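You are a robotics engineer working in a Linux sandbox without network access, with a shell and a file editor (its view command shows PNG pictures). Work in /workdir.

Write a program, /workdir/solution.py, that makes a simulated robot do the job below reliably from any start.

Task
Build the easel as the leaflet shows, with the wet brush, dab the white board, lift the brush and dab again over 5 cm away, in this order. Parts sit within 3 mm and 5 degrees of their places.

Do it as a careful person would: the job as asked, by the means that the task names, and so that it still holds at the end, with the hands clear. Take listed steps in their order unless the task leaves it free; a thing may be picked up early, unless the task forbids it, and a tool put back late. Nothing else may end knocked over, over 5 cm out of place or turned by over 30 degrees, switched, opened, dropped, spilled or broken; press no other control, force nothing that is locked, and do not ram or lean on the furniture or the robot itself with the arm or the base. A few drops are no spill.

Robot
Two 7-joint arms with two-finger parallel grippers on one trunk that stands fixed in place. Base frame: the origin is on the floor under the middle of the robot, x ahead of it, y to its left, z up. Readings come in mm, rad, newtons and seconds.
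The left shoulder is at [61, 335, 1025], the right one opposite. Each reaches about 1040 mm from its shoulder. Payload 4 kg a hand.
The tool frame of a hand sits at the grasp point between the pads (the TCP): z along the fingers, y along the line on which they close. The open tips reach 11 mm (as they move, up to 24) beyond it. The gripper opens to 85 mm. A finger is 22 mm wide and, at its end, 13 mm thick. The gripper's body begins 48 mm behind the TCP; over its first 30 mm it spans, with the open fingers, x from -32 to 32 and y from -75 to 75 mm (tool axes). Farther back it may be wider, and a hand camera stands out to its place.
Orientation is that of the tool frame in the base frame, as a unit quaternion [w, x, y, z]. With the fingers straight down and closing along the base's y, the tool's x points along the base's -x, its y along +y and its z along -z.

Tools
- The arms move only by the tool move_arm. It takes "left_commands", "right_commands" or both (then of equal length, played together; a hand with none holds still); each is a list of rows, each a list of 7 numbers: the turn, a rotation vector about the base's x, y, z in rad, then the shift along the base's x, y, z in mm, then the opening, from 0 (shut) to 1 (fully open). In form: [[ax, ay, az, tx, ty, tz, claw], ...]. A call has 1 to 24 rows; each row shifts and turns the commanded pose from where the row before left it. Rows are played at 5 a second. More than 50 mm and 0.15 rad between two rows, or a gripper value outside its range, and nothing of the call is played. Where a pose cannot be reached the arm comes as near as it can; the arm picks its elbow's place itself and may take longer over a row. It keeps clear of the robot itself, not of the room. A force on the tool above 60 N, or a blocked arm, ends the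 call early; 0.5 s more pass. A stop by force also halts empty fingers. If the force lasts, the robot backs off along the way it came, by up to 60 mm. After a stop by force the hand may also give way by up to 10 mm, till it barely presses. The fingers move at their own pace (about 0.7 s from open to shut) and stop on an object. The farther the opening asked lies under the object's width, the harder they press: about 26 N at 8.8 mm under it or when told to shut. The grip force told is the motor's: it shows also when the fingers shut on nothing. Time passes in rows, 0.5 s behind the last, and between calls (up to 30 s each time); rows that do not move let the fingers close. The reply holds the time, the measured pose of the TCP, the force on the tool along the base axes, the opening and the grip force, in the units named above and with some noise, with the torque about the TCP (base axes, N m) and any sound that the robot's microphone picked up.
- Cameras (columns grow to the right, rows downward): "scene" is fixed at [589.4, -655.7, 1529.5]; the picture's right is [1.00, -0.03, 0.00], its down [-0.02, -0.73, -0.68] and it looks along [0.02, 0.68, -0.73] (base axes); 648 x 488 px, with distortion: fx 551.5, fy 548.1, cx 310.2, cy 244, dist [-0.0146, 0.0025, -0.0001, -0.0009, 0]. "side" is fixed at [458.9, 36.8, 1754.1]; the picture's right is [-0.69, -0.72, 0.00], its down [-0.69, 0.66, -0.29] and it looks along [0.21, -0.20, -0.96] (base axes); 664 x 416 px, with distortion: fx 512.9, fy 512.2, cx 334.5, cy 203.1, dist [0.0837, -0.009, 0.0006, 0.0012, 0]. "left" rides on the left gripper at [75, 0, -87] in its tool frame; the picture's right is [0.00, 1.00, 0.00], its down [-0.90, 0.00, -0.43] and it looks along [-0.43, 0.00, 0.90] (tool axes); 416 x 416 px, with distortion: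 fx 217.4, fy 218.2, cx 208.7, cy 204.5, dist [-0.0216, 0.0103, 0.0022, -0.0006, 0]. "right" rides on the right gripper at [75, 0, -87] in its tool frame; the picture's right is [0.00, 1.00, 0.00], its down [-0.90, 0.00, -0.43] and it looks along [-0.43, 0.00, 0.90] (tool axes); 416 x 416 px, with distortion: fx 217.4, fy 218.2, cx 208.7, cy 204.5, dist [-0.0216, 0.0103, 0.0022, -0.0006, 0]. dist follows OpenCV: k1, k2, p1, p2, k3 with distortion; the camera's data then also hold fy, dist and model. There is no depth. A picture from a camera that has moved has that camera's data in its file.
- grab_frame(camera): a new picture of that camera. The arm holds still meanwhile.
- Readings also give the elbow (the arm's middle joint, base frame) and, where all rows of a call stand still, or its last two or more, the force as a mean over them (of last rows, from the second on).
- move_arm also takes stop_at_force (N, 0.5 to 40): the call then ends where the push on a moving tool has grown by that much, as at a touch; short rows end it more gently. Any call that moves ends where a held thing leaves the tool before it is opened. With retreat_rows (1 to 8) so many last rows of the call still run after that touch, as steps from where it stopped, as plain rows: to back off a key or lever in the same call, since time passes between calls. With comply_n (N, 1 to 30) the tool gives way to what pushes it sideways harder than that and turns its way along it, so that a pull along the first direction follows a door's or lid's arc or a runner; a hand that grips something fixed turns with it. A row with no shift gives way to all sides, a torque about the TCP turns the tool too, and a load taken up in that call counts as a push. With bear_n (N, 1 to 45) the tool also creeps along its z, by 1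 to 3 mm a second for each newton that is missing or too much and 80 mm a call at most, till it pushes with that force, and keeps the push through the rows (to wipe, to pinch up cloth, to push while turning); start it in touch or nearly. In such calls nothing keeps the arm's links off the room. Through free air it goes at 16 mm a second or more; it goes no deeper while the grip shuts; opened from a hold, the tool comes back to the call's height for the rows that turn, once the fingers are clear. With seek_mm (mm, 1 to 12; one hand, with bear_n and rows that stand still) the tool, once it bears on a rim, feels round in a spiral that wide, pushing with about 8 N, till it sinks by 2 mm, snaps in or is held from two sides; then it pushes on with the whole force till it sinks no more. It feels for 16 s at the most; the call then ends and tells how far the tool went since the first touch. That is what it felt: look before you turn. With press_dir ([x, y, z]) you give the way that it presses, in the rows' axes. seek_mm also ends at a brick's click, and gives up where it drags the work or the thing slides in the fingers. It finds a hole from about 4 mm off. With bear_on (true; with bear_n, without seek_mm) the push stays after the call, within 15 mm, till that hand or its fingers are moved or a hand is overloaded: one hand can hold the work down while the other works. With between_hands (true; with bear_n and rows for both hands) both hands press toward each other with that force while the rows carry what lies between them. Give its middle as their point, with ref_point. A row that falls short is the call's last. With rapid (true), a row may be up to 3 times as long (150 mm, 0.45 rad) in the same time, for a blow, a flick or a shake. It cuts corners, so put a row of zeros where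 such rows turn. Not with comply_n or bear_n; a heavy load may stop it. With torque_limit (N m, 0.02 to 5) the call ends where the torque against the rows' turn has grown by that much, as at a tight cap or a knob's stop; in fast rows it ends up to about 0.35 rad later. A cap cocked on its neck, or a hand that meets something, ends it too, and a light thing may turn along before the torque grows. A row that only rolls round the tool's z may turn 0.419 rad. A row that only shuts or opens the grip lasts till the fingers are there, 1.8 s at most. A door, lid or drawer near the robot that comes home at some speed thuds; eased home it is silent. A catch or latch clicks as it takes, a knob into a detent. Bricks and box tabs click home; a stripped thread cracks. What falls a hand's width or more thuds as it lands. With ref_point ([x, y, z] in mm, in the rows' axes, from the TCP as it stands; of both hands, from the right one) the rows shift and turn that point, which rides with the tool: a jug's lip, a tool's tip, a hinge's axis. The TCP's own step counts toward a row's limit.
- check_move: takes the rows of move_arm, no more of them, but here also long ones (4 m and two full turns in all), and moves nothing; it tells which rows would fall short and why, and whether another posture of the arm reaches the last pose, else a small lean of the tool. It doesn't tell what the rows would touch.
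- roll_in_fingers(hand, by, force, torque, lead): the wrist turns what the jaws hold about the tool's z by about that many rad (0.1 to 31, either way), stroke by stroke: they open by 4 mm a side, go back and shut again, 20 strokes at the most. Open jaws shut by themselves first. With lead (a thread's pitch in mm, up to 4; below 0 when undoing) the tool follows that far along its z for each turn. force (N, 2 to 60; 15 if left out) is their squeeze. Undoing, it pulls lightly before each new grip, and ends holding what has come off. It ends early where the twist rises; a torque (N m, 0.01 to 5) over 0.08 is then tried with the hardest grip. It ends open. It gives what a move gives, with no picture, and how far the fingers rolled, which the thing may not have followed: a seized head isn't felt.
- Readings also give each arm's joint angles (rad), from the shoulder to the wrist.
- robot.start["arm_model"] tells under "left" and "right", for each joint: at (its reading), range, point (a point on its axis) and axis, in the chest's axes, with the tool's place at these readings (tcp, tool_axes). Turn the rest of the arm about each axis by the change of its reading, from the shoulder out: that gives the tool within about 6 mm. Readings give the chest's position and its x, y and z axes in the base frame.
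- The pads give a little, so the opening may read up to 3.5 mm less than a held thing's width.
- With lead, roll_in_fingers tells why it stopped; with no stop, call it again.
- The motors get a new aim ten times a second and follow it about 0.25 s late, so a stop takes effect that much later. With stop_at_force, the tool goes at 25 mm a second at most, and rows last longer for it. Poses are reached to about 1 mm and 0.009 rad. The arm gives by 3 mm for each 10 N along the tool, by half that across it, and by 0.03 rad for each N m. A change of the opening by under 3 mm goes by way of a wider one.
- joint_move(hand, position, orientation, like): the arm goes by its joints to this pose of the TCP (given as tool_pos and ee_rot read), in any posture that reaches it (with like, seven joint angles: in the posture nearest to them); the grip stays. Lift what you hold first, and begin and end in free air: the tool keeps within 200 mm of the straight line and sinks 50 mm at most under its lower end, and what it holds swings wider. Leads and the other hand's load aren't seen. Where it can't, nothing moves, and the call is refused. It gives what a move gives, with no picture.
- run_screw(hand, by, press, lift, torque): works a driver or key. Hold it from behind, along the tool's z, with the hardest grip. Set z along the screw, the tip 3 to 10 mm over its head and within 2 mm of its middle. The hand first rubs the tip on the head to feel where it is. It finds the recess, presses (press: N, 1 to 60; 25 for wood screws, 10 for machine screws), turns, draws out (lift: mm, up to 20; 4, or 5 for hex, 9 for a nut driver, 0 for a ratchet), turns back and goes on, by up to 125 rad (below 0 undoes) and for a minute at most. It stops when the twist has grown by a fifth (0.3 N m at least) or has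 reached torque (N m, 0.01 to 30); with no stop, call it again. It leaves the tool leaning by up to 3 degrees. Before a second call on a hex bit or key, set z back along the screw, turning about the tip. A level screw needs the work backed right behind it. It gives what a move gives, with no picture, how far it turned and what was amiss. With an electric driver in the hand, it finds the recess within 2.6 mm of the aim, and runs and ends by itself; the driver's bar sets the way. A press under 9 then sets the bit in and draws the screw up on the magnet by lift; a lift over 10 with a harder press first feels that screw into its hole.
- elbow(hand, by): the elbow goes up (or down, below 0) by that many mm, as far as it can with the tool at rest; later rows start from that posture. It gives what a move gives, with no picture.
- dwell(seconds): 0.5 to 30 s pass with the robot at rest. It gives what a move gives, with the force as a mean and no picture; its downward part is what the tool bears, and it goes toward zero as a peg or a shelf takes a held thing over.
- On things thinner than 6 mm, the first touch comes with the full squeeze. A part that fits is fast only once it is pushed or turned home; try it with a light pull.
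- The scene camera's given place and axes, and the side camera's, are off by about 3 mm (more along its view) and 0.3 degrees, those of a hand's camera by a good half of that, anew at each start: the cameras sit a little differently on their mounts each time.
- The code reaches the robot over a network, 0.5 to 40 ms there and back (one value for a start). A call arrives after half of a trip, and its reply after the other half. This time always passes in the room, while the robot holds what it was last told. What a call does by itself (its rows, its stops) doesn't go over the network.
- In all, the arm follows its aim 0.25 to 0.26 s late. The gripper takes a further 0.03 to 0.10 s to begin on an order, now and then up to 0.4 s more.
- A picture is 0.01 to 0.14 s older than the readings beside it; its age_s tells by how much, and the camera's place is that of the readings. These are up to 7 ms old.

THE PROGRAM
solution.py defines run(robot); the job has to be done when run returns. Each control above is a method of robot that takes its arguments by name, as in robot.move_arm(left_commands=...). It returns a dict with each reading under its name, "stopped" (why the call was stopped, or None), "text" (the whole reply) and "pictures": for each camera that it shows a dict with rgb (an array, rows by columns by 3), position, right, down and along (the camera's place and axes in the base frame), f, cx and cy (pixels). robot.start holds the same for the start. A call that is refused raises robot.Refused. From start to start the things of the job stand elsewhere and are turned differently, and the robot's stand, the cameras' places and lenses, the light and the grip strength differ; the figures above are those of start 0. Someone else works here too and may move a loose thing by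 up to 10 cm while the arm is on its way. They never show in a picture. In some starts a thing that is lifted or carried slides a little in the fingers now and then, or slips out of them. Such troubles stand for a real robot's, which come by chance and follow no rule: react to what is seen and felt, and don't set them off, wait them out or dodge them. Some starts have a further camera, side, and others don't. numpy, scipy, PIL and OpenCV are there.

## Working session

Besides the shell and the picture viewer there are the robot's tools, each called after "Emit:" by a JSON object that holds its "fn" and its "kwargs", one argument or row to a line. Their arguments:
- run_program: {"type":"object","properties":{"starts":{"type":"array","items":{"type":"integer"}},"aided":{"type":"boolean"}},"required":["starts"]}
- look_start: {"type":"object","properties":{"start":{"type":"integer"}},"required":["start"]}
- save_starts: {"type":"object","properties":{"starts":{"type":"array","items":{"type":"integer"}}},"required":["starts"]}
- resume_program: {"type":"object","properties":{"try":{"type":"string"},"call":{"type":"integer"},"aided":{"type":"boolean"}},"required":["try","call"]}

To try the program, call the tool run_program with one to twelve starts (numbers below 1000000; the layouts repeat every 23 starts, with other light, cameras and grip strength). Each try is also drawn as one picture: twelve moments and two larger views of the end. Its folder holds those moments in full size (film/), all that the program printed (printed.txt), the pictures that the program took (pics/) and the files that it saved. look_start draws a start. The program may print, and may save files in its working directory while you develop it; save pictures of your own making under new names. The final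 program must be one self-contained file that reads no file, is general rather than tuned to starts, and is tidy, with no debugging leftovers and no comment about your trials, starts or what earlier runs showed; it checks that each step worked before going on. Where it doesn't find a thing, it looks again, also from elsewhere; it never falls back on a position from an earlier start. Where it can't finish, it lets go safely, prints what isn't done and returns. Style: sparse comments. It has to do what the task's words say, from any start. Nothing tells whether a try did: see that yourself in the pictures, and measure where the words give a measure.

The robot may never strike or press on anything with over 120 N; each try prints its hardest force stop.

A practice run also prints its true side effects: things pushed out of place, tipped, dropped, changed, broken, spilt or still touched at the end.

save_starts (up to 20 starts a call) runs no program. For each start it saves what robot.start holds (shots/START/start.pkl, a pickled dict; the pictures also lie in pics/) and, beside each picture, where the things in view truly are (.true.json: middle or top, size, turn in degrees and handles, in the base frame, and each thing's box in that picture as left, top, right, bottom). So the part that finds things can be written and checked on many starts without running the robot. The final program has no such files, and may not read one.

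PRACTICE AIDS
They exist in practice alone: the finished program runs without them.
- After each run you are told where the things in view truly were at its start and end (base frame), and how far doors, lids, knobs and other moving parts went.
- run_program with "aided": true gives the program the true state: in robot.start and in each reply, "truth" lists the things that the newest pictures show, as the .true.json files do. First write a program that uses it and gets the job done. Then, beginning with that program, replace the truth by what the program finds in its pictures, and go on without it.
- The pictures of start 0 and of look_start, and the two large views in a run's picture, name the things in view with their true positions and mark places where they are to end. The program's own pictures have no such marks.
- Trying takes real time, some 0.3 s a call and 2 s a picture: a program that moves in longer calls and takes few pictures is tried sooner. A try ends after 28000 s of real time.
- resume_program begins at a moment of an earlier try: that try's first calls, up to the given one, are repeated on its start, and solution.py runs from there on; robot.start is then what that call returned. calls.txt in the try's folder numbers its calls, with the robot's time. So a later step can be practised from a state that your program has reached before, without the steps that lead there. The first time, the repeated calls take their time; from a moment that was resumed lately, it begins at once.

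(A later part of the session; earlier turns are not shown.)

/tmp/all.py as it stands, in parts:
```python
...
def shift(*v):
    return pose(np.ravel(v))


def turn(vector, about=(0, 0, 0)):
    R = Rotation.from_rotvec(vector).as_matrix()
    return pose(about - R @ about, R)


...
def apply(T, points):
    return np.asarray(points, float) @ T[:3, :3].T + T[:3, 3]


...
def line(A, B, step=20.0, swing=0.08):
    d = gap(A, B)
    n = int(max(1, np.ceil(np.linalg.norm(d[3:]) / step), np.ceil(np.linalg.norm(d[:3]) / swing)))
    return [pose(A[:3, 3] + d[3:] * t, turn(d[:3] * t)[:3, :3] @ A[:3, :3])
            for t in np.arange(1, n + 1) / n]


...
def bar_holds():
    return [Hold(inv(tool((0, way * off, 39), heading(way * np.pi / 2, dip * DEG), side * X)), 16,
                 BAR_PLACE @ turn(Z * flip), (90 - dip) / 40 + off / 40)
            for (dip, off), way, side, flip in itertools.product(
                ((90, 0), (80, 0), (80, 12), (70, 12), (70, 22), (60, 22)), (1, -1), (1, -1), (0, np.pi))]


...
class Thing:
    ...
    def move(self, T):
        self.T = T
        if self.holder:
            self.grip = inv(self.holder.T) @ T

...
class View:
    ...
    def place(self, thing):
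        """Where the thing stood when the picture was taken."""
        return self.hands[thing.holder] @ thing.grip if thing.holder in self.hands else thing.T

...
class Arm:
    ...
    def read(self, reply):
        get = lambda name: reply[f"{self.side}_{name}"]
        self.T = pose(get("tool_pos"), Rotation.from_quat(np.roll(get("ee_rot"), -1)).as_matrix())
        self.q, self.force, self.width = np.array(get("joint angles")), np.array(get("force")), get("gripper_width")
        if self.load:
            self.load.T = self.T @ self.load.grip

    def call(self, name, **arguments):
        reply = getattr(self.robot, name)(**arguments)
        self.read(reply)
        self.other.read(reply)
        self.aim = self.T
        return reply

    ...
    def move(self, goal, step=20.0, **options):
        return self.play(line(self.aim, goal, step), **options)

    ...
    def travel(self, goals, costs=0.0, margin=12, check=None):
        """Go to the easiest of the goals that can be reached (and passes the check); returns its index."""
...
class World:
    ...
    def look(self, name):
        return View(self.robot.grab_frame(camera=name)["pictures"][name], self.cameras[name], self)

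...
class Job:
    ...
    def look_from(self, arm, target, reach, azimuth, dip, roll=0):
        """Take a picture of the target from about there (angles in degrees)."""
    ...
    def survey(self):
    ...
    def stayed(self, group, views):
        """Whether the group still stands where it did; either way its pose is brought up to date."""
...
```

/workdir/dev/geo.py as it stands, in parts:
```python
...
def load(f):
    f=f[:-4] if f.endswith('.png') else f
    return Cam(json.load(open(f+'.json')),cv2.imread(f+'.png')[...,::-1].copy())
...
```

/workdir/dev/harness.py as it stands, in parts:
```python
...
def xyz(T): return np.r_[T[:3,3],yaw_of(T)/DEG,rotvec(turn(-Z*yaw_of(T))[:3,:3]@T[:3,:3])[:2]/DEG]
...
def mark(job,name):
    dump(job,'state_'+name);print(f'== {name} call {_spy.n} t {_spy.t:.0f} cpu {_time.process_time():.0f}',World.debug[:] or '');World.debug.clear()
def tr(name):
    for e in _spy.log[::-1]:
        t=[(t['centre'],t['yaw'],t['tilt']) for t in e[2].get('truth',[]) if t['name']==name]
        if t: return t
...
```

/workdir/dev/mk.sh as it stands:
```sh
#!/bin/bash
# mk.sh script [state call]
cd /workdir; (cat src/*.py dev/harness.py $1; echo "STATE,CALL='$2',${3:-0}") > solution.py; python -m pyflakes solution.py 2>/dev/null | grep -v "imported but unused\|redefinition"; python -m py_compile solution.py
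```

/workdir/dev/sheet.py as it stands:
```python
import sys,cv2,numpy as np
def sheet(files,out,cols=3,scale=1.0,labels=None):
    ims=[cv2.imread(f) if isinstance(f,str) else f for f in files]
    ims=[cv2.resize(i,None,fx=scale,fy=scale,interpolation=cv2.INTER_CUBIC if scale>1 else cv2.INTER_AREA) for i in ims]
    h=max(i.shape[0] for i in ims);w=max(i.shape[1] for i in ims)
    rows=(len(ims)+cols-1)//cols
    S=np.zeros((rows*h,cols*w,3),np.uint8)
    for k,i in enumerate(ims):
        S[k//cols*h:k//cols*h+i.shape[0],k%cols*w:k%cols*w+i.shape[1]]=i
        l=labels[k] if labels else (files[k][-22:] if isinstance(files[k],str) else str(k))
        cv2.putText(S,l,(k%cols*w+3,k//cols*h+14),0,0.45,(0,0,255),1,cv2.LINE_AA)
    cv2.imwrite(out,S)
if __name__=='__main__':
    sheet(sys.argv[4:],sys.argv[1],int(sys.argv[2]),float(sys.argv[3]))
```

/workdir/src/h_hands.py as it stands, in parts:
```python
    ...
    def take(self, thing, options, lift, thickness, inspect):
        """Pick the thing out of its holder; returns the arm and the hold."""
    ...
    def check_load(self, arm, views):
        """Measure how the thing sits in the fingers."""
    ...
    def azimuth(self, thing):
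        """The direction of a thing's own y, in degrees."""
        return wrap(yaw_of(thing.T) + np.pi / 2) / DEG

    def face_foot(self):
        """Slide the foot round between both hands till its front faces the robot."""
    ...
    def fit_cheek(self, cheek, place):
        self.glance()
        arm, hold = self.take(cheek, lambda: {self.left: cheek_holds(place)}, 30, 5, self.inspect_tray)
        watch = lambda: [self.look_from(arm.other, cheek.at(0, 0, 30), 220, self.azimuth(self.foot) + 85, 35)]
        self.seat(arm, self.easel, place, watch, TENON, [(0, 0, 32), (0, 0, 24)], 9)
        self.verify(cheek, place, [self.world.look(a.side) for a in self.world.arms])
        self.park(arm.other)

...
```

Emit:
{"fn": "run_program", "kwargs": {
  "starts": [16],
  "aided": true
}}

```text
start 16: the program ran to its end; ended at 363 s after 184 calls; force stops 0; side effects: easel bar is still touched; picture: runs/026_start16/film.png
truly, at the start (base frame, mm): easel foot middle [641.0, 61.0, 752.0], turned -105.0 degrees; easel cheek middle [655.0, 303.0, 827.0], turned -87.0 degrees; easel cheek middle [657.0, 261.0, 827.0], turned -87.0 degrees; cross bar middle [658.0, 219.0, 764.0], turned 3.0 degrees; white board middle [831.0, -15.0, 848.0], turned -56.0 degrees; wet brush middle [604.0, -136.0, 768.0], turned -100.0 degrees; brush rest middle [604.0, -136.0, 755.0], turned -100.0 degrees; easel parts holder middle [656.0, 261.0, 749.0], turned -87.0 degrees; grey joint bracket middle [625.0, -350.0, 756.0], turned -90.0 degrees; mini canvas middle [650.0, 485.0, 748.0], turned -85.0 degrees; mixing slab middle [745.0, -145.0, 746.0], turned -90.0 degrees
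truly, at the end (base frame, mm): easel foot middle [622.0, 62.0, 752.0], turned -96.0 degrees; easel cheek middle [628.0, 106.0, 828.0], turned -96.0 degrees; easel cheek middle [618.0, 17.0, 828.0], turned -96.0 degrees; cross bar middle [650.0, 55.0, 848.0], turned 84.0 degrees; white board middle [831.0, -15.0, 848.0], turned -56.0 degrees; wet brush middle [604.0, -136.0, 768.0], turned -100.0 degrees; white board holder middle [831.0, -15.0, 765.0], turned -56.0 degrees; brush rest middle [604.0, -136.0, 755.0], turned -100.0 degrees; easel parts holder middle [656.0, 262.0, 749.0], turned -88.0 degrees; mixing slab middle [745.0, -145.0, 746.0], turned -90.0 degrees; grey joint bracket middle [625.0, -350.0, 756.0], turned -90.0 degrees; leaflet middle [1071.0, 187.0, 873.0], turned -87.0 degrees; blue servo middle [735.0, -365.0, 760.0], turned -90.0 degrees; mini canvas middle [650.0, 485.0, 748.0], turned -85.0 degrees
] [-0.1   0.02 -0.   -0.2 ]
   load cross bar 0.71 [ 0.53  0.47  1.2  -0.04  0.65  0.14] [51. 73. 34. 46.]
== above call 139 t 288 cpu 51 [np.float64(0.87), np.float64(0.69), np.float64(0.93), np.float64(0.91), (0.6, 0.52), (0.46, 0.23), (0.46, 0.31)]
0 -1.5 [-0.69 -1.02 24.52  0.01] True [ 0.11 -0.58  9.81  0.01] [0.3 0.1 1.1] [([650.0, 59.0, 834.0], 84.0, 0)] [([622.0, 62.0, 752.0], -96.0, 0)]
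0 -1 [-0.07 -2.16 24.82  0.01] True [ 0.47 -0.6   9.82  0.01] [-0.5  0.2  0.7] [([650.0, 58.0, 834.0], 84.0, 0)] [([622.0, 62.0, 752.0], -96.0, 0)]
0 -0.5 [-0.29 -0.07 23.82  0.01] True [-0.39 -0.64  9.71  0.01] [-1.5 -0.1  0.8] [([651.0, 59.0, 834.0], 84.0, 0)] [([622.0, 62.0, 752.0], -96.0, 0)]
0 0 [-0.91  0.05 23.21  0.01] True [ 0.01  0.99  7.92 -0.07] [-0.1  1.   0.6] [([652.0, 59.0, 832.0], 84.0, 0)] [([622.0, 62.0, 752.0], -96.0, 0)]
0 0.5 [ 0.43  0.83 23.92 -0.07] True [ 0.38 -0.25  9.81  0.09] [-0.1  1.  -0.1] [([651.0, 58.0, 834.0], 84.0, 0)] [([622.0, 62.0, 752.0], -96.0, 0)]
0 1 [-0.04  0.91 23.61  0.09] False [-0.18  0.83 -0.08  0.01] [-0.3  0.9  3.7] [([652.0, 59.0, 824.0], 84.0, 0)] [([622.0, 62.0, 752.0], -96.0, 0)]
0 1.5 [ 0.18  2.18 24.11  0.01] False [ 0.78  1.82 -0.18 -0.07] [-0.6  0.7  2.9] [([653.0, 58.0, 824.0], 84.0, 0)] [([622.0, 62.0, 752.0], -96.0, 0)]
0 2 [-0.51  2.48 24.32  0.01] True [0.5  3.04 9.82 0.01] [0.1 0.3 0.3] [([654.0, 58.0, 834.0], 84.0, 0)] [([622.0, 62.0, 752.0], -96.0, 0)]
0 2.5 [ 0.39  2.36 24.81  0.01] True [-0.21  2.79  9.42 -0.15] [-0.6 -0.4  1.3] [([654.0, 59.0, 834.0], 84.0, 1)] [([622.0, 62.0, 752.0], -96.0, 0)]
-2 0.7 [-2.78  0.47 24.21 -0.15] True [-1.56  0.6   9.82  0.01] [-0.1  0.2 -0.5] [([652.0, 60.0, 834.0], 84.0, 0)] [([622.0, 62.0, 752.0], -96.0, 0)]
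-1.5 0.7 [-0.99  1.6  23.92  0.09] True [-1.44  1.89  9.82  0.09] [ 0.2 -0.6  0.2] [([653.0, 60.0, 834.0], 84.0, 0)] [([622.0, 62.0, 752.0], -96.0, 0)]
-1 0.7 [-0.72  1.44 23.31  0.08] False [ 0.19  1.18 -0.19 -0.4 ] [-1.   0.2  4.7] [([652.0, 59.0, 824.0], 84.0, 0)] [([622.0, 62.0, 752.0], -96.0, 0)]
1 0.7 [ 1.15  1.15 25.42  0.09] True [1.76 2.02 9.72 0.09] [-1.3 -0.6 -0.4] [([653.0, 56.0, 834.0], 84.0, 0)] [([622.0, 62.0, 752.0], -96.0, 0)]
1.5 0.7 [ 1.45  0.13 24.41  0.08] True [2.81 1.51 9.71 0.01] [-0.3 -0.1  1. ] [([652.0, 56.0, 834.0], 84.0, 0)] [([622.0, 62.0, 752.0], -96.0, 0)]
2 0.7 [ 2.43  0.92 25.02 -0.4 ] True [3.57 1.54 9.92 0.09] [ 0.  -0.7  0.2] [([652.0, 55.0, 834.0], 84.0, 0)] [([622.0, 62.0, 752.0], -96.0, 0)]
== end call 184 t 363 cpu 52
```

```bash
cd /workdir && sed -e 's/np.float64//g' runs/026_start16/printed.txt | cut -c1-200 | grep -v "slot\|stayed parts" | head -48
```

```text
== survey call 44 t 122 cpu 25 [(0.62, 0.71), (0.72, 0.82), (0.76, 0.86), (0.78, 0.85), [(0.96), (0.76), (0.85), (0.86)], (1, 0.64, 3.8), (1, 0.7, 5.7), (1, 0.62, 10.7), (-1.5322519066611455)]
   stayed foot 0.91 [253. 280.] [ 0.37  0.32  0.   -0.25]
   squeeze None [-19.    5.7   6.1] [14.8 -2.2  0.2]
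   squeeze None [-17.1   3.    3.3] [19.6 -2.3 -3.3]
   part [-11.6   1.8   1.5] [15.7 -1.6 -3.6] 154.4
   part [-6.5 -0.6 -0.8] [ 9.  -2.  -1.7] 154.6
   part [-3.  -0.6 -1.8] [ 2.9 -2.2 -0.4] 154.8
   part [ 0.2 -0.3 -0.7] [-0.3 -0.2 -0.3] 160.0
   part [-0.5 -0.8  0.8] [ 0.1  0.1 -0.2] 167.7
   stayed foot 0.99 [764. 774.] [-0.96 -2.51  0.   -0.43]
   foot 2 2 [621.9   62.4  740.71 -96.05   0.     0.  ] [-0.84  0.53  0.   -0.88  0.    0.  ]
== foot call 76 t 170 cpu 29 [(0.98), (0.9), (0.94), (0.91), (0.99), (0.9), (0.93), (0.91)]
   hold cheek left 4 0.4 0.0 [ 0.01  0.52 -0.13  2.11 -0.88 -0.21  0.77]
   approach None [ 0.58  0.02  0.76  0.43  0.2  -0.18] [-0.3  0.2  0.1]
   width 5.1 [ 0.  -0.8  0.6]
   lifted None 5.0 [-0.2 -0.4 -1.3]
   stayed foot 0.88 [305. 347.] [0.56 0.02 0.   0.06]
   load cheek 0.88 [0.09 0.18 1.11 0.01 0.25 0.26] [123. 141.  12.  13.]
   above [-1.32  0.22 16.65 -0.2   0.14  0.51]
   down True [0.41 0.17 1.06 0.23 0.17 0.  ] [-0.2  1.   0.8]
   home True [0.4  0.27 1.06 0.23 0.17 0.  ] [-0.6  0.3  1.9]
   stayed foot 0.81 [320. 366. 143. 209.] [ 0.05 -0.09  0.    0.08]
   verify cheek 0.8 [-0.29  0.13  0.81  0.05  0.17  0.31]
== c0 call 100 t 219 cpu 40 [(0.99), (0.9), (0.93), (0.91)]
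   hold cheek left 4 0.5 0.0 [ 0.63  0.56  0.47  2.07 -0.46 -0.05  0.14]
   approach None [-1.19  0.9   0.34 -0.26 -0.21  0.02] [ 0.1 -0.3  0. ]
   width 5.2 [-0.3  0.7  0.9]
   lifted None 5.1 [-0.5  0.9 -0.5]
   stayed foot 0.79 [174. 204.  97. 138.] [-0.57 -0.43  0.    0.16]
   load cheek 0.68 [0.03 0.29 0.59 0.   0.11 0.13] [55. 87. 14. 15.]
   above [-1.07  0.62 18.01  0.18  0.24  0.07]
   down True [-0.04  0.87  0.96 -0.47  0.48  0.3 ] [ 0.6 -1.2  0.1]
   home True [ 0.05  0.98  0.96 -0.47  0.48  0.3 ] [ 0.  -0.4  1. ]
   stayed foot 0.74 [197. 245. 166. 225.  96. 149.] [ 0.07  0.08  0.   -0.01]
   verify cheek 0.72 [ 0.11  0.72  0.68 -0.33  0.27  0.08]
== c1 call 122 t 258 cpu 46 [(0.93), (0.64), (0.92), (0.91)]
   hold cross bar left 0 0.0 0.0 [ 0.18  0.89 -0.04  1.11  0.06  1.15 -0.27]
   approach None [ 0.07  1.1  -0.67  0.34 -0.09  0.32] [-0.1  0.8  0.2]
   width 5.1 [-0.1 -0.4 -0.1]
   lifted None 4.9 [ 0.5  0.1 -0.6]
   stayed foot 0.78 [258. 299.  98. 137.  86. 134.] [-0.1   0.02 -0.   -0.2 ]
   load cross bar 0.71 [ 0.53  0.47  1.2  -0.04  0.65  0.14] [51. 73. 34. 46.]
== above call 139 t 288 cpu 51 [(0.87), (0.69), (0.93), (0.91), (0.6, 0.52), (0.46, 0.23), (0.46, 0.31)]
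0 -1.5 [-0.69 -1.02 24.52  0.01] True [ 0.11 -0.58  9.81  0.01] [0.3 0.1 1.1] [([650.0, 59.0, 834.0], 84.0, 0)] [([622.0, 62.0, 752.0], -96.0, 0)]
0 -1 [-0.07 -2.16 24.82  0.01] True [ 0.47 -0.6   9.82  0.01] [-0.5  0.2  0.7] [([650.0, 58.0, 834.0], 84.0, 0)] [([622.0, 62.0, 752.0], -96.0, 0)]
0 -0.5 [-0.29 -0.07 23.82  0.01] True [-0.39 -0.64  9.71  0.01] [-1.5 -0.1  0.8] [([651.0, 59.0, 834.0], 84.0, 0)] [([622.0, 62.0, 752.0], -96.0, 0)]
0 0 [-0.91  0.05 23.21  0.01] True [ 0.01  0.99  7.92 -0.07] [-0.1  1.   0.6] [([652.0, 59.0, 832.0], 84.0, 0)] [([622.0, 62.0, 752.0], -96.0, 0)]
0 0.5 [ 0.43  0.83 23.92 -0.07] True [ 0.38 -0.25  9.81  0.09] [-0.1  1.  -0.1] [([651.0, 58.0, 834.0], 84.0, 0)] [([622.0, 62.0, 752.0], -96.0, 0)]
```

```bash
cd /workdir && cat > /tmp/x.py <<'EOF'
def go(job):
    self=job;bar=job.bar;hold=job.hold;arm=job.left
    def tool_at(x,y,h): return job.foot.T@shift(x,y,0)@hold.place@shift(Z*h)@inv(bar.grip)
    rel=lambda:xyz(inv(job.foot.T@shift(0,30.25,68))@bar.T@inv(hold.place)@shift(0,30.25,68))
    for mode,x,y in [(m,x,y) for m in('rub','seek') for x,y in((0,-.7),(0,3),(1.7,1.3),(-1.7,-.5),(1.7,3))]:
        arm.move(tool_at(x,y,24));a=rel()
        st=arm.move(tool_at(x,y,-3),step=2,stop_at_force=6)
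        print(mode,x,y,rel()[:4],end=' > ')
        if mode=='seek':
            r=arm.call('move_arm',left_commands=[[0]*7]*3,bear_n=8,seek_mm=3,press_dir=[0,0,-1]);print(rel()[:4],arm.force,r['stopped'],r['text'][-200:].split('\n')[-1],end='')
        else:
            ang=np.arange(0,33)*np.pi/4;pts=np.c_[np.cos(ang),np.sin(ang),0*ang]*np.minimum(2.2,.6+ang[:,None]/8);pts[0]=0
            for k in range(0,32,4):
                rows=[[0,0,0,*(job.foot.T[:3,:3]@d),0] for d in np.diff(pts[k:k+5],axis=0)]
                r=arm.call('move_arm',left_commands=rows,bear_n=5,press_dir=[0,0,-1]);print(rel()[:3].round(1),arm.force[2],end=' ')
                if rel()[2]<6: break
        print(tr('cross bar'),tr('easel foot'))
        arm.move(shift(Z*(24-rel()[2]))@arm.aim)
EOF
dev/mk.sh /tmp/x.py '026*/state_above.pkl' 139
```

```text
(no output)
```

Emit:
{"fn": "resume_program", "kwargs": {
  "try": "026_start16",
  "call": 139,
  "aided": true
}}

```text
start 16: the program ran to its end; ended at 418 s after 55 calls; force stops 0; side effects: easel bar is still touched; picture: runs/027_start16/film.png
truly, at the start (base frame, mm): easel foot middle [641.0, 61.0, 752.0], turned -105.0 degrees; easel cheek middle [655.0, 303.0, 827.0], turned -87.0 degrees; easel cheek middle [657.0, 261.0, 827.0], turned -87.0 degrees; cross bar middle [658.0, 219.0, 764.0], turned 3.0 degrees; white board middle [831.0, -15.0, 848.0], turned -56.0 degrees; wet brush middle [604.0, -136.0, 768.0], turned -100.0 degrees; brush rest middle [604.0, -136.0, 755.0], turned -100.0 degrees; easel parts holder middle [656.0, 261.0, 749.0], turned -87.0 degrees; grey joint bracket middle [625.0, -350.0, 756.0], turned -90.0 degrees; mini canvas middle [650.0, 485.0, 748.0], turned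 -85.0 degrees; mixing slab middle [745.0, -145.0, 746.0], turned -90.0 degrees
truly, at the end (base frame, mm): easel foot middle [622.0, 61.0, 752.0], turned -96.0 degrees; easel cheek middle [627.0, 106.0, 828.0], turned -96.0 degrees; easel cheek middle [658.0, 258.0, 827.0], turned -87.0 degrees; cross bar middle [654.0, 82.0, 852.0], turned 84.0 degrees; white board middle [831.0, -15.0, 848.0], turned -56.0 degrees; wet brush middle [604.0, -136.0, 768.0], turned -100.0 degrees; white board holder middle [831.0, -15.0, 765.0], turned -56.0 degrees; brush rest middle [604.0, -136.0, 755.0], turned -100.0 degrees; easel parts holder middle [656.0, 258.0, 749.0], turned -87.0 degrees; mixing slab middle [745.0, -145.0, 746.0], turned -90.0 degrees; grey joint bracket middle [625.0, -350.0, 756.0], turned -90.0 degrees; leaflet middle [1071.0, 187.0, 873.0], turned -87.0 degrees; mini canvas middle [650.0, 485.0, 748.0], turned -85.0 degrees; blue servo middle [735.0, -365.0, 760.0], turned -90.0 degrees; paint set middle [760.0, 475.0, 749.0], turned -94.0 degrees
rub 0 -0.7 [  4.97 -15.96  16.32   0.17] > [  4.9 -16.   16.1] 5.3 [  6.4 -15.9  15.9] 5.4 [  4.  -15.8  16.1] 5.4 [  6.7 -16.2  16.1] 5.2 [  3.1 -16.   16.3] 4.4 [  7.2 -16.2  16.1] 4.8 [  3.2 -15.9  16.3] 5.8 [  7.1 -16.2  15.9] 4.0 [([637.0, 78.0, 844.0], 84.0, 1)] [([622.0, 61.0, 752.0], -96.0, 0)]
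rub 0 3 [ 0.72  4.1  15.91 -0.08] > [-1.1  3.8 15.8] 4.0 [ 1.   3.8 15.6] 4.1 [-1.6  4.  15.6] 3.9 [ 1.8  3.6 15.6] 6.4 [-2.2  3.9 15.7] 4.6 [ 2.5  3.5 15.5] 5.4 [-2.5  3.7 15.7] 5.1 [ 2.4  3.9 15.5] 4.1 [([657.0, 80.0, 843.0], 84.0, 1)] [([622.0, 61.0, 752.0], -96.0, 0)]
rub 1.7 1.3 [1.52 1.49 5.92 0.01] > [-0.3  2.   5.9] 4.1 [([655.0, 83.0, 834.0], 84.0, 1)] [([622.0, 61.0, 752.0], -96.0, 0)]
rub -1.7 -0.5 [-2.37 -0.81 15.82  0.09] > [-3.4 -0.5 12.1] 0.7 [-1.1  0.4  5.4] 3.1 [([654.0, 84.0, 834.0], 84.0, 2)] [([622.0, 61.0, 752.0], -96.0, 0)]
rub 1.7 3 [2.66 2.   5.72 0.25] > [2.1 2.9 5.6] 5.3 [([656.0, 81.0, 834.0], 84.0, 1)] [([622.0, 61.0, 752.0], -96.0, 0)]
seek 0 -0.7 [-1.92 -0.4   6.31 -0.4 ] > [ 0.21  0.14  4.72 -0.89] [0.2 0.3 7.6] None chest axes: [[1.0, 0.0, 0.0002], [0.0, 1.0, 0.0], [-0.0002, 0.0, 1.0]][([654.0, 82.0, 833.0], 83.0, 3)] [([622.0, 61.0, 752.0], -96.0, 0)]
seek 0 3 [-0.19  3.66 15.51  0.09] > [-2.25  0.5   4.63  0.01] [ 0.7 -1.4 -0.3] stopped in row 3 (left hand): it sank and bears again, or is held from two sides; the commanded pose is now the measured one stopped in row 3 (left hand): it sank and bears again, or is held from two sides; the commanded pose is now the measured one[([654.0, 85.0, 833.0], 84.0, 3)] [([622.0, 61.0, 752.0], -96.0, 0)]
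seek 1.7 1.3 [2.25 1.51 5.42 0.09] > [2.84 4.19 4.62 2.52] [-2.4 -0.5  7.4] None chest axes: [[1.0, 0.0, 0.0002], [0.0, 1.0, 0.0], [-0.0002, 0.0, 1.0]][([656.0, 80.0, 833.0], 87.0, 2)] [([622.0, 61.0, 752.0], -96.0, 0)]
seek -1.7 -0.5 [-2.31  0.47  5.31 -0.15] > [-3.43  0.59  4.03 -1.94] [-2.   0.5  7.9] None chest axes: [[1.0, 0.0, 0.0002], [0.0, 1.0, 0.0], [-0.0002, 0.0, 1.0]][([655.0, 86.0, 833.0], 82.0, 4)] [([622.0, 61.0, 752.0], -96.0, 0)]
seek 1.7 3 [ 2.56  2.55 14.92 -0.15] > [1.5  0.46 4.12 0.09] [ 0.   0.2 -0.1] stopped in row 3 (left hand): it sank and bears again, or is held from two sides; the commanded pose is now the measured one stopped in row 3 (left hand): it sank and bears again, or is held from two sides; the commanded pose is now the measured one[([654.0, 81.0, 833.0], 84.0, 4)] [([622.0, 61.0, 752.0], -96.0, 0)]
== end call 194 t 418 cpu 2
```

```bash
cd /workdir && python - <<'EOF'
s=open('/tmp/x.py').read()
s=s.replace("    self=job;bar=job.bar;hold=job.hold;arm=job.left\n","""    self=job;bar=job.bar;job.survey();job.face_foot()
    for i in(0,1): job.fit_cheek(job.cheeks[i],CHEEK_PLACES[i]);mark(job,f"c{i}")
    arm, hold = self.take(self.bar, lambda: {self.left: bar_holds()}, 30, 5, self.inspect_tray)
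""").replace("    rel=lambda","""    arm.travel([tool_at(0,16,58)],margin=3)
    views=[self.look_from(arm.other, self.bar.at(0, 0, 0), 230, self.azimuth(self.foot) + 25, 35),job.world.look('left')]
    self.stayed(self.easel,views);self.check_load(arm,views);arm.move(tool_at(0,0,25))
    rel=lambda""").replace(",r['stopped'],r['text'][-200:].split('\\n')[-1]",",str(r['stopped'])[30:70]")
open('/tmp/x.py','w').write(s)
EOF
dev/mk.sh /tmp/x.py; cat > /tmp/p.sh <<'EOF'
#!/bin/bash
# p.sh run [grep-v] [from] [to]
sed -e 's/np.float64//g' /workdir/runs/$1*/printed.txt | cut -c1-${W:-200}
EOF
chmod +x /tmp/p.sh; cp /tmp/p.sh dev/p.sh
```

```text
(no output)
```

Emit:
{"fn": "run_program", "kwargs": {
  "starts": [16],
  "aided": true
}}

```text
start 16: the program ran to its end; ended at 467 s after 226 calls; force stops 0; side effects: easel bar is still touched; picture: runs/028_start16/film.png
truly, at the start (base frame, mm): easel foot middle [641.0, 61.0, 752.0], turned -105.0 degrees; easel cheek middle [655.0, 303.0, 827.0], turned -87.0 degrees; easel cheek middle [657.0, 261.0, 827.0], turned -87.0 degrees; cross bar middle [658.0, 219.0, 764.0], turned 3.0 degrees; white board middle [831.0, -15.0, 848.0], turned -56.0 degrees; wet brush middle [604.0, -136.0, 768.0], turned -100.0 degrees; brush rest middle [604.0, -136.0, 755.0], turned -100.0 degrees; easel parts holder middle [656.0, 261.0, 749.0], turned -87.0 degrees; grey joint bracket middle [625.0, -350.0, 756.0], turned -90.0 degrees; mini canvas middle [650.0, 485.0, 748.0], turned -85.0 degrees; mixing slab middle [745.0, -145.0, 746.0], turned -90.0 degrees
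truly, at the end (base frame, mm): easel foot middle [615.0, 62.0, 752.0], turned -96.0 degrees; easel cheek middle [620.0, 107.0, 839.0], turned -96.0 degrees; easel cheek middle [610.0, 17.0, 828.0], turned -96.0 degrees; cross bar middle [644.0, 57.0, 847.0], turned -96.0 degrees; white board middle [831.0, -15.0, 848.0], turned -56.0 degrees; wet brush middle [604.0, -136.0, 768.0], turned -100.0 degrees; white board holder middle [831.0, -15.0, 765.0], turned -56.0 degrees; brush rest middle [604.0, -136.0, 755.0], turned -100.0 degrees; easel parts holder middle [655.0, 262.0, 749.0], turned -87.0 degrees; mixing slab middle [745.0, -145.0, 746.0], turned -90.0 degrees; grey joint bracket middle [625.0, -350.0, 756.0], turned -90.0 degrees; leaflet middle [1071.0, 187.0, 873.0], turned -87.0 degrees; blue servo middle [735.0, -365.0, 760.0], turned -90.0 degrees; mini canvas middle [650.0, 485.0, 748.0], turned -85.0 degrees

   lifted None 4.7 [-0.5 -0.1  0.7]
   stayed foot 0.8 [275. 318. 143. 177.  69. 116.] [-0.13 -0.25 -0.    0.03]
   load cross bar 0.76 [ 0.36 -0.88  1.4   0.05  0.46  0.09] [ 85. 120.  34.  37.]
rub 0 -0.7 [ 0.65 -1.31 10.8  -0.02] > [-0.1 -1.3 10.6] 4.3 [ 1.6 -1.  10.7] 3.3 [-0.8 -0.5 10.2] 3.5 [ 2.3 -1.   9.9] 5.1 [-1.2 -0.3 10.2] 3.7 [ 2.3 -1.1 10. ] 5.5 [-1.5 -0.4 10.2] 4.9 [ 2.  -1.2 10. ] 5.4 [([643.0, 56.0, 833.0], -96.0, 1)] [([615.0, 62.0, 752.0], -96.0, 0)]
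rub 0 3 [-0.09  3.41 10.5  -0.34] > [-0.9  3.8 10.5] 4.0 [ 0.6  3.4 10.6] 4.2 [-1.5  4.  10.7] 4.7 [ 1.1  3.  10.6] 3.8 [-2.4  3.9 10.8] 3.9 [ 2.   3.2 10.5] 4.8 [-2.8  3.6 10.6] 5.1 [ 1.7  3.8 10.5] 6.9 [([648.0, 56.0, 834.0], -96.0, 0)] [([615.0, 62.0, 752.0], -96.0, 0)]
rub 1.7 1.3 [ 2.24  2.89 20.49  0.14] > [ 1.3  2.9 20.6] 5.5 [ 3.4  2.6 20.6] 5.3 [ 0.6  2.5 20.2] 3.8 [ 5.3  2.6 20.4] 6.5 [ 1.1  2.3 20.2] 4.3 [ 4.4  2.  15. ] 0.7 [ 0.5  2.9 11.1] 4.6 [ 4.4  2.  11. ] 7.4 [([646.0, 54.0, 834.0], -96.0, 0)] [([615.0, 62.0, 752.0], -96.0, 0)]
rub -1.7 -0.5 [-1.31 -0.2  10.21  0.23] > [-1.9 -0.1 10. ] 5.0 [ 0.  -0.1 10. ] 5.2 [-2.3  0.6 10. ] 4.9 [ 0.8 -0.1  9.9] 5.4 [-3.7  0.2 10.1] 3.9 [ 0.4 -0.1  9.8] 4.1 [-2.8  0.3 10.1] 4.3 [0.9 0.  9.9] 5.7 [([644.0, 58.0, 833.0], -96.0, 1)] [([615.0, 62.0, 752.0], -96.0, 0)]
rub 1.7 3 [ 2.66  3.09 20.7  -0.34] > [ 1.8  3.2 20.5] 3.7 [ 3.7  3.2 20.5] 5.1 [ 0.7  3.6 20.7] 4.9 [ 4.8  3.4 20.6] 5.0 [ 0.2  3.3 20.4] 5.0 [ 4.9  3.3 20.5] 4.7 [ 0.9  3.4 20.5] 4.8 [ 4.7  3.2 20.7] 4.8 [([647.0, 54.0, 844.0], -96.0, 0)] [([615.0, 62.0, 752.0], -96.0, 0)]
seek 0 -0.7 [ 1.05 -1.37 10.7  -0.18] > [ 0.27  0.15  0.5  -0.83] [ 0.3 -0.4  0.8] it sank and bears again, or is held from[([644.0, 59.0, 824.0], -97.0, 0)] [([615.0, 62.0, 752.0], -96.0, 0)]
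seek 0 3 [ 1.38  4.31 10.5   0.07] > [5.19 3.22 8.98 0.45] [0.2 0.5 6.5] [([647.0, 54.0, 833.0], -96.0, 2)] [([615.0, 62.0, 752.0], -96.0, 0)]
seek 1.7 1.3 [ 3.34  1.91 10.9  -0.02] > [ 1.65  0.4  10.7  -0.02] [-0.7  0.3  6.4] [([644.0, 57.0, 834.0], -96.0, 0)] [([615.0, 62.0, 752.0], -96.0, 0)]
seek -1.7 -0.5 [-0.6  -0.93 19.6  -0.34] > [ 2.83 -1.11  4.29 -1.08] [-0.3  0.2 -1.2] it sank and bears again, or is held from[([643.0, 57.0, 828.0], -97.0, 3)] [([615.0, 62.0, 752.0], -96.0, 0)]
seek 1.7 3 [ 2.55  3.01 19.79 -0.02] > [ 1.55 -0.64 11.76 -0.01] [-0.1 -0.2  1.1] it sank and bears again, or is held from[([643.0, 56.0, 835.0], -96.0, 2)] [([615.0, 62.0, 752.0], -96.0, 0)]
== end call 226 t 467 cpu 59 [(0.7, 0.64)]
```

```bash
cd /workdir && python - <<'EOF'
s=open('/tmp/x.py').read()
s=s[:s.index("    for mode,x,y")]+'''    F=job.foot.T
    def lean_at(x,y,h,lean,yaw): return F@shift(x,y+30.25,68+h+10)@turn(Z*yaw*DEG)@turn(-X*lean*DEG)@shift(0,-30.25,-78)@hold.place@inv(bar.grip)
    P=lambda:apply(inv(F),bar.at(0,0,10))-(0,30.25,78)
    show=lambda:print(P().round(1),(arm.force@F[:3,:3]).round(0),end=' ')
    for y,lean,yaw in((-2,4,0),(-2,0,0),(-2,4,.8),(-2,4,-.8),(-3,4,0)):
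        arm.move(lean_at(0,y,24,lean,yaw))
        st=arm.move(lean_at(0,y,5,lean,yaw),step=2,stop_at_force=3)
        print(y,lean,yaw,end=': ');show()
        for k in range(5):
            r=arm.call('move_arm',left_commands=[[0,0,0,*(F[:3,1]*.4),0]]*4,bear_n=3,press_dir=[0,0,-1]);show()
            if P()[2]<8: break
        p=P();T=lean_at(*p,0,yaw);rows=arm.rows(line(arm.T,T,1,.02)+[T]*5)
        r=arm.call('move_arm',left_commands=rows,bear_n=6,comply_n=1.5,press_dir=[0,0,-1]);print('|',end='');show()
        print(rel()[3:],r['stopped'],tr('cross bar'),tr('easel foot'),[c[0][2] for c in tr('easel cheek')])
        arm.move(shift(Z*(24-rel()[2]))@arm.aim,step=4,comply_n=1)
'''
open('/tmp/x.py','w').write(s)
EOF
dev/mk.sh /tmp/x.py
```

```text
(no output)
```

Emit:
{"fn": "run_program", "kwargs": {
  "starts": [16],
  "aided": true
}}

```text
start 16: the program ran to its end; ended at 395 s after 210 calls; force stops 0; side effects: easel bar is still touched; picture: runs/029_start16/film.png
truly, at the start (base frame, mm): easel foot middle [641.0, 61.0, 752.0], turned -105.0 degrees; easel cheek middle [655.0, 303.0, 827.0], turned -87.0 degrees; easel cheek middle [657.0, 261.0, 827.0], turned -87.0 degrees; cross bar middle [658.0, 219.0, 764.0], turned 3.0 degrees; white board middle [831.0, -15.0, 848.0], turned -56.0 degrees; wet brush middle [604.0, -136.0, 768.0], turned -100.0 degrees; brush rest middle [604.0, -136.0, 755.0], turned -100.0 degrees; easel parts holder middle [656.0, 261.0, 749.0], turned -87.0 degrees; grey joint bracket middle [625.0, -350.0, 756.0], turned -90.0 degrees; mini canvas middle [650.0, 485.0, 748.0], turned -85.0 degrees; mixing slab middle [745.0, -145.0, 746.0], turned -90.0 degrees
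truly, at the end (base frame, mm): easel foot middle [627.0, 63.0, 752.0], turned -94.0 degrees; easel cheek middle [631.0, 109.0, 828.0], turned -93.0 degrees; easel cheek middle [625.0, 19.0, 828.0], turned -94.0 degrees; cross bar middle [661.0, 62.0, 841.0], turned 87.0 degrees; white board middle [831.0, -15.0, 848.0], turned -56.0 degrees; wet brush middle [604.0, -136.0, 768.0], turned -100.0 degrees; white board holder middle [831.0, -15.0, 765.0], turned -56.0 degrees; easel parts holder middle [656.0, 260.0, 749.0], turned -87.0 degrees; brush rest middle [604.0, -136.0, 755.0], turned -100.0 degrees; mixing slab middle [745.0, -145.0, 746.0], turned -90.0 degrees; grey joint bracket middle [625.0, -350.0, 756.0], turned -90.0 degrees; leaflet middle [1071.0, 187.0, 873.0], turned -87.0 degrees; mini canvas middle [650.0, 485.0, 748.0], turned -85.0 degrees; paint set middle [760.0, 475.0, 749.0], turned -94.0 degrees; blue servo middle [735.0, -365.0, 760.0], turned -90.0 degrees
9. 160.] [ 0.29 -0.07  0.   -0.04]
   verify cheek 0.81 [-0.39  0.43  0.38 -0.03  0.3   0.28]
== c1 call 149 t 299 cpu 52 [np.float64(0.94), np.float64(0.53), np.float64(0.91), np.float64(0.91)]
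   slot cross bar 0.96 [ 0.14  0.04 -0.02 -0.15 -0.21 -0.26]
   stayed parts tray 0.95 [172. 180.  97. 102.] [-0.75  0.21 -0.    0.19]
   hold cross bar left 4 0.0 0.0 [ 0.14  0.91 -0.13  1.09  0.13  1.17 -0.33]
   slot cross bar 0.54 [ 1.49  0.55  0.07 -0.01  0.09 -3.83]
   stayed parts tray 0.56 [ 92. 148.  49.  93.] [ 1.44  0.18  0.   -0.07]
   approach None [-1.44 -0.62  0.63  0.02 -0.12 -0.02] [-0.5 -0.8 -1.1]
   width 4.9 [ 0.2 -0.2  0. ]
   lifted None 4.9 [0.5 0.4 0.4]
   stayed foot 0.75 [260. 304.  85. 131.  85. 135.] [-0.3   0.12 -0.    0.02]
   load cross bar 0.72 [ 0.62 -0.42 -0.29 -0.01  0.79  0.16] [54. 75. 35. 49.]
-2 4 0: [ 0.1 -1.6  9.4] [1. 0. 0.] [-0.4  0.4  9.5] [ 1. -1.  4.] [-0.6  1.8  9.5] [ 0. -1.  4.] [-0.8  3.3  9.9] [ 0. -1.  3.] [-1.   4.9 10.1] [-0. -0.  4.] [-0.6  6.1 10.3] [-0. -1.  2.] |[-0.9  7.  10.2] [-0. -2.  5.] [ 0.3  -0.15  0.47] None [([663.0, 62.0, 835.0], 87.0, 0)] [([627.0, 63.0, 752.0], -94.0, 0)] [832.0, 828.0]
-2 0 0: [-0.  -1.6 19.5] [ 1. -0.  0.] [ 0.4 -0.8 19. ] [-0. -1.  4.] [ 0.3  1.4 16.9] [-0. -0. -0.] [ 0.4  2.8 11.2] [ 1. -0.  0.] [0.1 4.6 4.9] [0. 0. 0.] |[0.9 4.8 0. ] [-0. -2.  7.] [ 0.22 -0.22 -0.1 ] None [([661.0, 61.0, 825.0], 87.0, 0)] [([627.0, 63.0, 752.0], -94.0, 0)] [830.0, 830.0]
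-2 4 0.8: [-1.1 -1.3  9.2] [0. 1. 1.] [ 0.1 -0.4  9.1] [-0. -1.  4.] [-1.2  1.1  9.5] [ 1. -2.  4.] [-0.9  3.   9.8] [ 0. -0.  3.] [-0.9  4.3  9.9] [ 0. -0.  5.] [-1.4  6.7  9.9] [ 1. -2.  4.] |[-1.8  5.7 10.2] [ 1. -2.  5.] [ 0.95 -0.07  0.23] None [([662.0, 63.0, 835.0], 88.0, 0)] [([627.0, 63.0, 752.0], -94.0, 0)] [831.0, 831.0]
-2 4 -0.8: [-0.4 -2.4 21.2] [ 1. -0.  1.] [-0.4 -1.4 20.8] [0. 0. 2.] [-0.1  0.4 20.7] [ 1. -0.  3.] [-0.3  2.1 20.8] [0. 1. 3.] [-1.   3.5 20.4] [-0.  0.  3.] [-0.5  5.2 20.4] [-0. -0.  3.] |[ 0.2  6.8 20.1] [0. 1. 6.] [-0.67  0.46 -0.73] None [([663.0, 61.0, 845.0], 86.0, 1)] [([627.0, 63.0, 752.0], -94.0, 0)] [828.0, 842.0]
-3 4 0: [-0.3 -3.  21.2] [-1. -0.  1.] [-0.2 -0.6 20.6] [1. 1. 2.] [-0.4  0.2 20.6] [ 0. -0.  2.] [-1.2  2.2 20.4] [-1.  1.  4.] [-0.7  3.3 20.3] [-1. -0.  2.] [-1.   5.2 18. ] [ 0.  0. -1.] |[-0.6  5.8  9.3] [-1. -0.  6.] [-0.27  0.35 -0.  ] None [([662.0, 62.0, 834.0], 87.0, 1)] [([627.0, 63.0, 752.0], -94.0, 0)] [828.0, 828.0]
== end call 210 t 395 cpu 57 [(0.58, 0.61)]
```

```bash
cd /workdir && sed -i 's/for y,lean,yaw in.*/for y,lean,yaw in((3.5,-4,0),(3.5,0,0),(3.5,-4,.8),(3.5,-4,-.8),(4.5,-4,0)):/; s/F\[:3,1\]\*.4/F[:3,1]*-.4/' /tmp/x.py; dev/mk.sh /tmp/x.py
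```

```text
(no output)
```

Emit:
{"fn": "run_program", "kwargs": {
  "starts": [16],
  "aided": true
}}

```text
start 16: the program ran to its end; ended at 360 s after 187 calls; force stops 0; side effects: easel bar is still touched; picture: runs/030_start16/film.png
truly, at the start (base frame, mm): easel foot middle [641.0, 61.0, 752.0], turned -105.0 degrees; easel cheek middle [655.0, 303.0, 827.0], turned -87.0 degrees; easel cheek middle [657.0, 261.0, 827.0], turned -87.0 degrees; cross bar middle [658.0, 219.0, 764.0], turned 3.0 degrees; white board middle [831.0, -15.0, 848.0], turned -56.0 degrees; wet brush middle [604.0, -136.0, 768.0], turned -100.0 degrees; brush rest middle [604.0, -136.0, 755.0], turned -100.0 degrees; easel parts holder middle [656.0, 261.0, 749.0], turned -87.0 degrees; grey joint bracket middle [625.0, -350.0, 756.0], turned -90.0 degrees; mini canvas middle [650.0, 485.0, 748.0], turned -85.0 degrees; mixing slab middle [745.0, -145.0, 746.0], turned -90.0 degrees
truly, at the end (base frame, mm): easel foot middle [615.0, 60.0, 752.0], turned -96.0 degrees; easel cheek middle [621.0, 104.0, 828.0], turned -96.0 degrees; easel cheek middle [611.0, 15.0, 828.0], turned -96.0 degrees; cross bar middle [644.0, 56.0, 841.0], turned 85.0 degrees; white board middle [831.0, -15.0, 848.0], turned -56.0 degrees; wet brush middle [604.0, -136.0, 768.0], turned -100.0 degrees; white board holder middle [831.0, -15.0, 765.0], turned -56.0 degrees; brush rest middle [604.0, -136.0, 755.0], turned -100.0 degrees; easel parts holder middle [655.0, 261.0, 749.0], turned -86.0 degrees; mixing slab middle [745.0, -145.0, 746.0], turned -90.0 degrees; grey joint bracket middle [625.0, -350.0, 756.0], turned -90.0 degrees; leaflet middle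 [1071.0, 187.0, 873.0], turned -87.0 degrees; blue servo middle [735.0, -365.0, 760.0], turned -90.0 degrees; mini canvas middle [650.0, 485.0, 748.0], turned -85.0 degrees; paint set middle [760.0, 475.0, 749.0], turned -94.0 degrees
]
   down False [0.81 0.11 1.1  0.1  0.2  0.11] [-1.7  3.   6.5]
   home True [ 0.9  -0.04  1.02 -0.    0.31  0.15] [-0.7  1.5  2.3]
   stayed foot 0.71 [199. 244. 158. 226.  81. 144.] [ 0.24 -0.09  0.   -0.12]
   verify cheek 0.68 [ 0.12  0.44  0.97 -0.07  0.35  0.11]
== c1 call 133 t 266 cpu 48 [np.float64(0.94), np.float64(0.64), np.float64(0.92), np.float64(0.91)]
   slot cross bar 0.95 [-0.02 -0.02 -0.03 -0.19 -0.1   0.25]
   stayed parts tray 0.85 [128. 180.  97. 102.] [-2.47 -0.07  0.    0.67]
   hold cross bar left 4 0.0 0.0 [-0.04  0.97 -0.56  1.09  0.52  1.23 -0.56]
   slot cross bar 0.45 [ 1.52  0.18  0.07 -0.13  0.11 -3.51]
   stayed parts tray 0.47 [ 72. 146.  42.  93.] [1.34 0.09 0.   0.29]
   approach None [-0.9   0.5   1.21 -0.15  0.13  0.22] [-0.8  0.5 -0.3]
   width 4.8 [-0.1 -0.5  0.5]
   lifted None 4.8 [-0.8 -0.1 -0.6]
   stayed foot 0.75 [258. 313. 108. 148.  92. 149.] [-0.07  0.13 -0.    0.09]
   load cross bar 0.69 [ 0.72 -0.32 -0.2   0.06 -0.2   0.26] [ 82. 121.  40.  55.]
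3.5 -4 0: [0.2 3.5 9.7] [-0.  0.  0.] [0.3 2.7 9.3] [-0.  1.  3.] [0.7 1.4 9.3] [0. 1. 3.] [ 0.  -1.5  6.6] [ 0.  0. -1.] |[ 1.   0.7 -0.6] [-1.  0.  7.] [-0.24  0.15 -0.26] None [([644.0, 56.0, 824.0], 84.0, 0)] [([615.0, 60.0, 752.0], -96.0, 0)] [828.0, 828.0]
3.5 0 0: [0.5 3.8 9.5] [-0. -0.  1.] [0.  2.9 9.4] [0. 0. 3.] [0.8 1.6 9.4] [-1.  1.  3.] [ 0.8 -1.   6.9] [-1.  0.  1.] |[ 0.9  0.9 -0.6] [-1.  1.  7.] [-0.25  0.64 -0.24] None [([645.0, 56.0, 824.0], 84.0, 1)] [([615.0, 60.0, 752.0], -96.0, 0)] [828.0, 828.0]
3.5 -4 0.8: [0.4 3.4 9.5] [ 0. -0.  0.] [0.8 3.2 9.4] [0. 2. 3.] [0.6 1.7 9.1] [-1.  2.  2.] [ 0.6 -1.2  5.9] [-0.  1.  0.] |[ 1.   1.2 -0.5] [-1.  2.  7.] [ 0.49  0.39 -0.18] None [([645.0, 56.0, 824.0], 85.0, 1)] [([615.0, 60.0, 752.0], -96.0, 0)] [828.0, 828.0]
3.5 -4 -0.8: [ 0.8  4.2 19. ] [ 0. -0. -0.] [ 1.3  3.4 19. ] [-1.  0.  2.] [ 1.6  2.1 19.2] [-1.  1.  3.] [ 1.4 -1.3 14.8] [ 1. -1.  1.] [ 1.7 -1.1 11.2] [1. 3. 2.] [ 1.8 -2.4 12.1] [-1.  4.  4.] |[2.4 0.5 9.4] [-2.  1.  7.] [-0.57 -0.26 -0.2 ] None [([644.0, 55.0, 834.0], 84.0, 0)] [([615.0, 60.0, 752.0], -96.0, 0)] [828.0, 828.0]
4.5 -4 0: [0.8 5.1 9.6] [1. 0. 2.] [-0.   4.   9.6] [ 0. -0.  3.] [0.7 2.7 9.4] [1. 1. 3.] [ 1.  -0.   8.4] [-0.  0.  0.] [ 1.1 -1.   2. ] [1. 1. 0.] |[ 1.1  0.8 -0.5] [-0.  0.  7.] [-0.16  0.55 -0.16] None [([645.0, 56.0, 824.0], 84.0, 1)] [([615.0, 60.0, 752.0], -96.0, 0)] [828.0, 828.0]
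== end call 187 t 360 cpu 54 [(0.58, 0.52), (0.46, 0.23), (0.43, 0.31)]
```

```bash
cd /workdir && cat > /tmp/t.py <<'EOF'
exec(open('/workdir/dev/off.py').read())
log=pickle.load(open(glob.glob('/workdir/runs/024*')[0]+'/log.pkl','rb'))
for j in range(405,421):
    r=log[j][2];print(j,log[j][0],log[j][1].get('stop_at_force'),r.get('right_force'),r.get('right_moment'),[(t['name'][:8],t['centre'],t['tilt']) for t in r.get('truth',[]) if t['name'] in('white board','wet brush','easel cheek')])
print([t for t in log[408][2]['truth'] if t['name'] in('white board','wet brush')])
EOF
python /tmp/t.py | cut -c1-900
```

```text
405 grab_frame None None None [('easel ch', [617.0, 130.0, 828.0], 0), ('easel ch', [622.0, 40.0, 828.0], 0), ('white bo', [617.0, 86.0, 888.0], 74), ('wet brus', [504.0, 44.0, 911.0], 11)]
406 grab_frame None None None [('easel ch', [617.0, 130.0, 828.0], 0), ('easel ch', [622.0, 40.0, 828.0], 0), ('white bo', [617.0, 86.0, 888.0], 74), ('wet brus', [504.0, 44.0, 911.0], 11)]
407 move_arm None [0.8, 0.2, 0.0] [0.0, 0.04, -0.05] [('easel ch', [617.0, 130.0, 828.0], 0), ('easel ch', [622.0, 40.0, 828.0], 0), ('white bo', [617.0, 86.0, 888.0], 74), ('wet brus', [522.0, 44.0, 904.0], 10)]
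408 move_arm 1.5 [0.1, 0.5, 0.4] [-0.02, -0.02, 0.0] [('easel ch', [618.0, 130.0, 829.0], 1), ('easel ch', [624.0, 40.0, 829.0], 1), ('white bo', [620.0, 86.0, 889.0], 74), ('wet brus', [531.0, 45.0, 900.0], 10)]
409 move_arm None [-0.1, 0.3, -0.7] [0.01, 0.0, -0.01] [('easel ch', [617.0, 130.0, 828.0], 0), ('easel ch', [623.0, 40.0, 828.0], 0), ('white bo', [617.0, 85.0, 888.0], 75), ('wet brus', [504.0, 44.0, 910.0], 10)]
410 grab_frame None None None [('easel ch', [617.0, 130.0, 828.0], 0), ('easel ch', [623.0, 40.0, 828.0], 0), ('white bo', [617.0, 85.0, 888.0], 75), ('wet brus', [504.0, 44.0, 910.0], 10)]
411 grab_frame None None None [('easel ch', [617.0, 130.0, 828.0], 0), ('easel ch', [623.0, 40.0, 828.0], 0), ('white bo', [617.0, 85.0, 888.0], 75), ('wet brus', [504.0, 44.0, 910.0], 10)]
412 move_arm None [0.0, 0.3, 0.2] [0.01, 0.01, -0.01] [('easel ch', [617.0, 130.0, 828.0], 0), ('easel ch', [623.0, 40.0, 828.0], 0), ('white bo', [617.0, 85.0, 888.0], 75), ('wet brus', [503.0, 91.0, 909.0], 10)]
413 elbow None [0.2, -0.3, 0.1] [-0.04, -0.04, -0.01] [('easel ch', [617.0, 130.0, 828.0], 0), ('easel ch', [623.0, 40.0, 828.0], 0), ('white bo', [617.0, 85.0, 888.0], 75), ('wet brus', [504.0, 91.0, 909.0], 10)]
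414 move_arm None [1.5, 0.8, 0.1] [0.01, 0.01, 0.04] [('easel ch', [617.0, 130.0, 828.0], 0), ('easel ch', [623.0, 40.0, 828.0], 0), ('white bo', [617.0, 85.0, 888.0], 75), ('wet brus', [503.0, 91.0, 909.0], 10)]
415 move_arm None [-0.1, -0.2, 0.2] [0.0, -0.04, 0.03] [('easel ch', [617.0, 130.0, 828.0], 0), ('easel ch', [623.0, 40.0, 828.0], 0), ('white bo', [617.0, 85.0, 888.0], 75), ('wet brus', [504.0, 91.0, 909.0], 10)]
416 grab_frame None None None [('easel ch', [617.0, 130.0, 828.0], 0), ('easel ch', [623.0, 40.0, 828.0], 0), ('white bo', [617.0, 85.0, 888.0], 75), ('wet brus', [504.0, 91.0, 909.0], 10)]
417 grab_frame None None None [('easel ch', [617.0, 130.0, 828.0], 0), ('easel ch', [623.0, 40.0, 828.0], 0), ('white bo', [617.0, 85.0, 888.0], 75), ('wet brus', [504.0, 91.0, 909.0], 10)]
418 move_arm None [0.4, 0.3, -0.3] [0.0, 0.01, 0.01] [('easel ch', [617.0, 130.0, 828.0], 0), ('easel ch', [623.0, 40.0, 828.0], 0), ('white bo', [617.0, 85.0, 888.0], 75), ('wet brus', [525.0, 91.0, 903.0], 10)]
419 move_arm 1.5 [-1.1, 0.5, -0.1] [0.02, 0.0, 0.03] [('easel ch', [619.0, 130.0, 829.0], 1), ('easel ch', [624.0, 40.0, 828.0], 1), ('white bo', [620.0, 85.0, 889.0], 74), ('wet brus', [532.0, 91.0, 901.0], 10)]
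420 move_arm None [-0.1, -1.1, -1.3] [-0.01, 0.0, 0.01] [('easel ch', [617.0, 131.0, 828.0], 1), ('easel ch', [623.0, 41.0, 828.0], 0), ('white bo', [618.0, 86.0, 888.0], 75), ('wet brus', [505.0, 90.0, 908.0], 10)]
[{'name': 'white board', 'centre': [620.0, 86.0, 889.0], 'size': [152.0, 203.0, 4.0], 'yaw': -86.0, 'tilt': 74, 'foot_top_z': [790.0, 987.0]}, {'name': 'wet brush', 'centre': [531.0, 45.0, 900.0], 'size': [180.0, 12.0, 12.0], 'yaw': 4.0, 'tilt': 10, 'foot_top_z': [879.0, 921.0]}]
```

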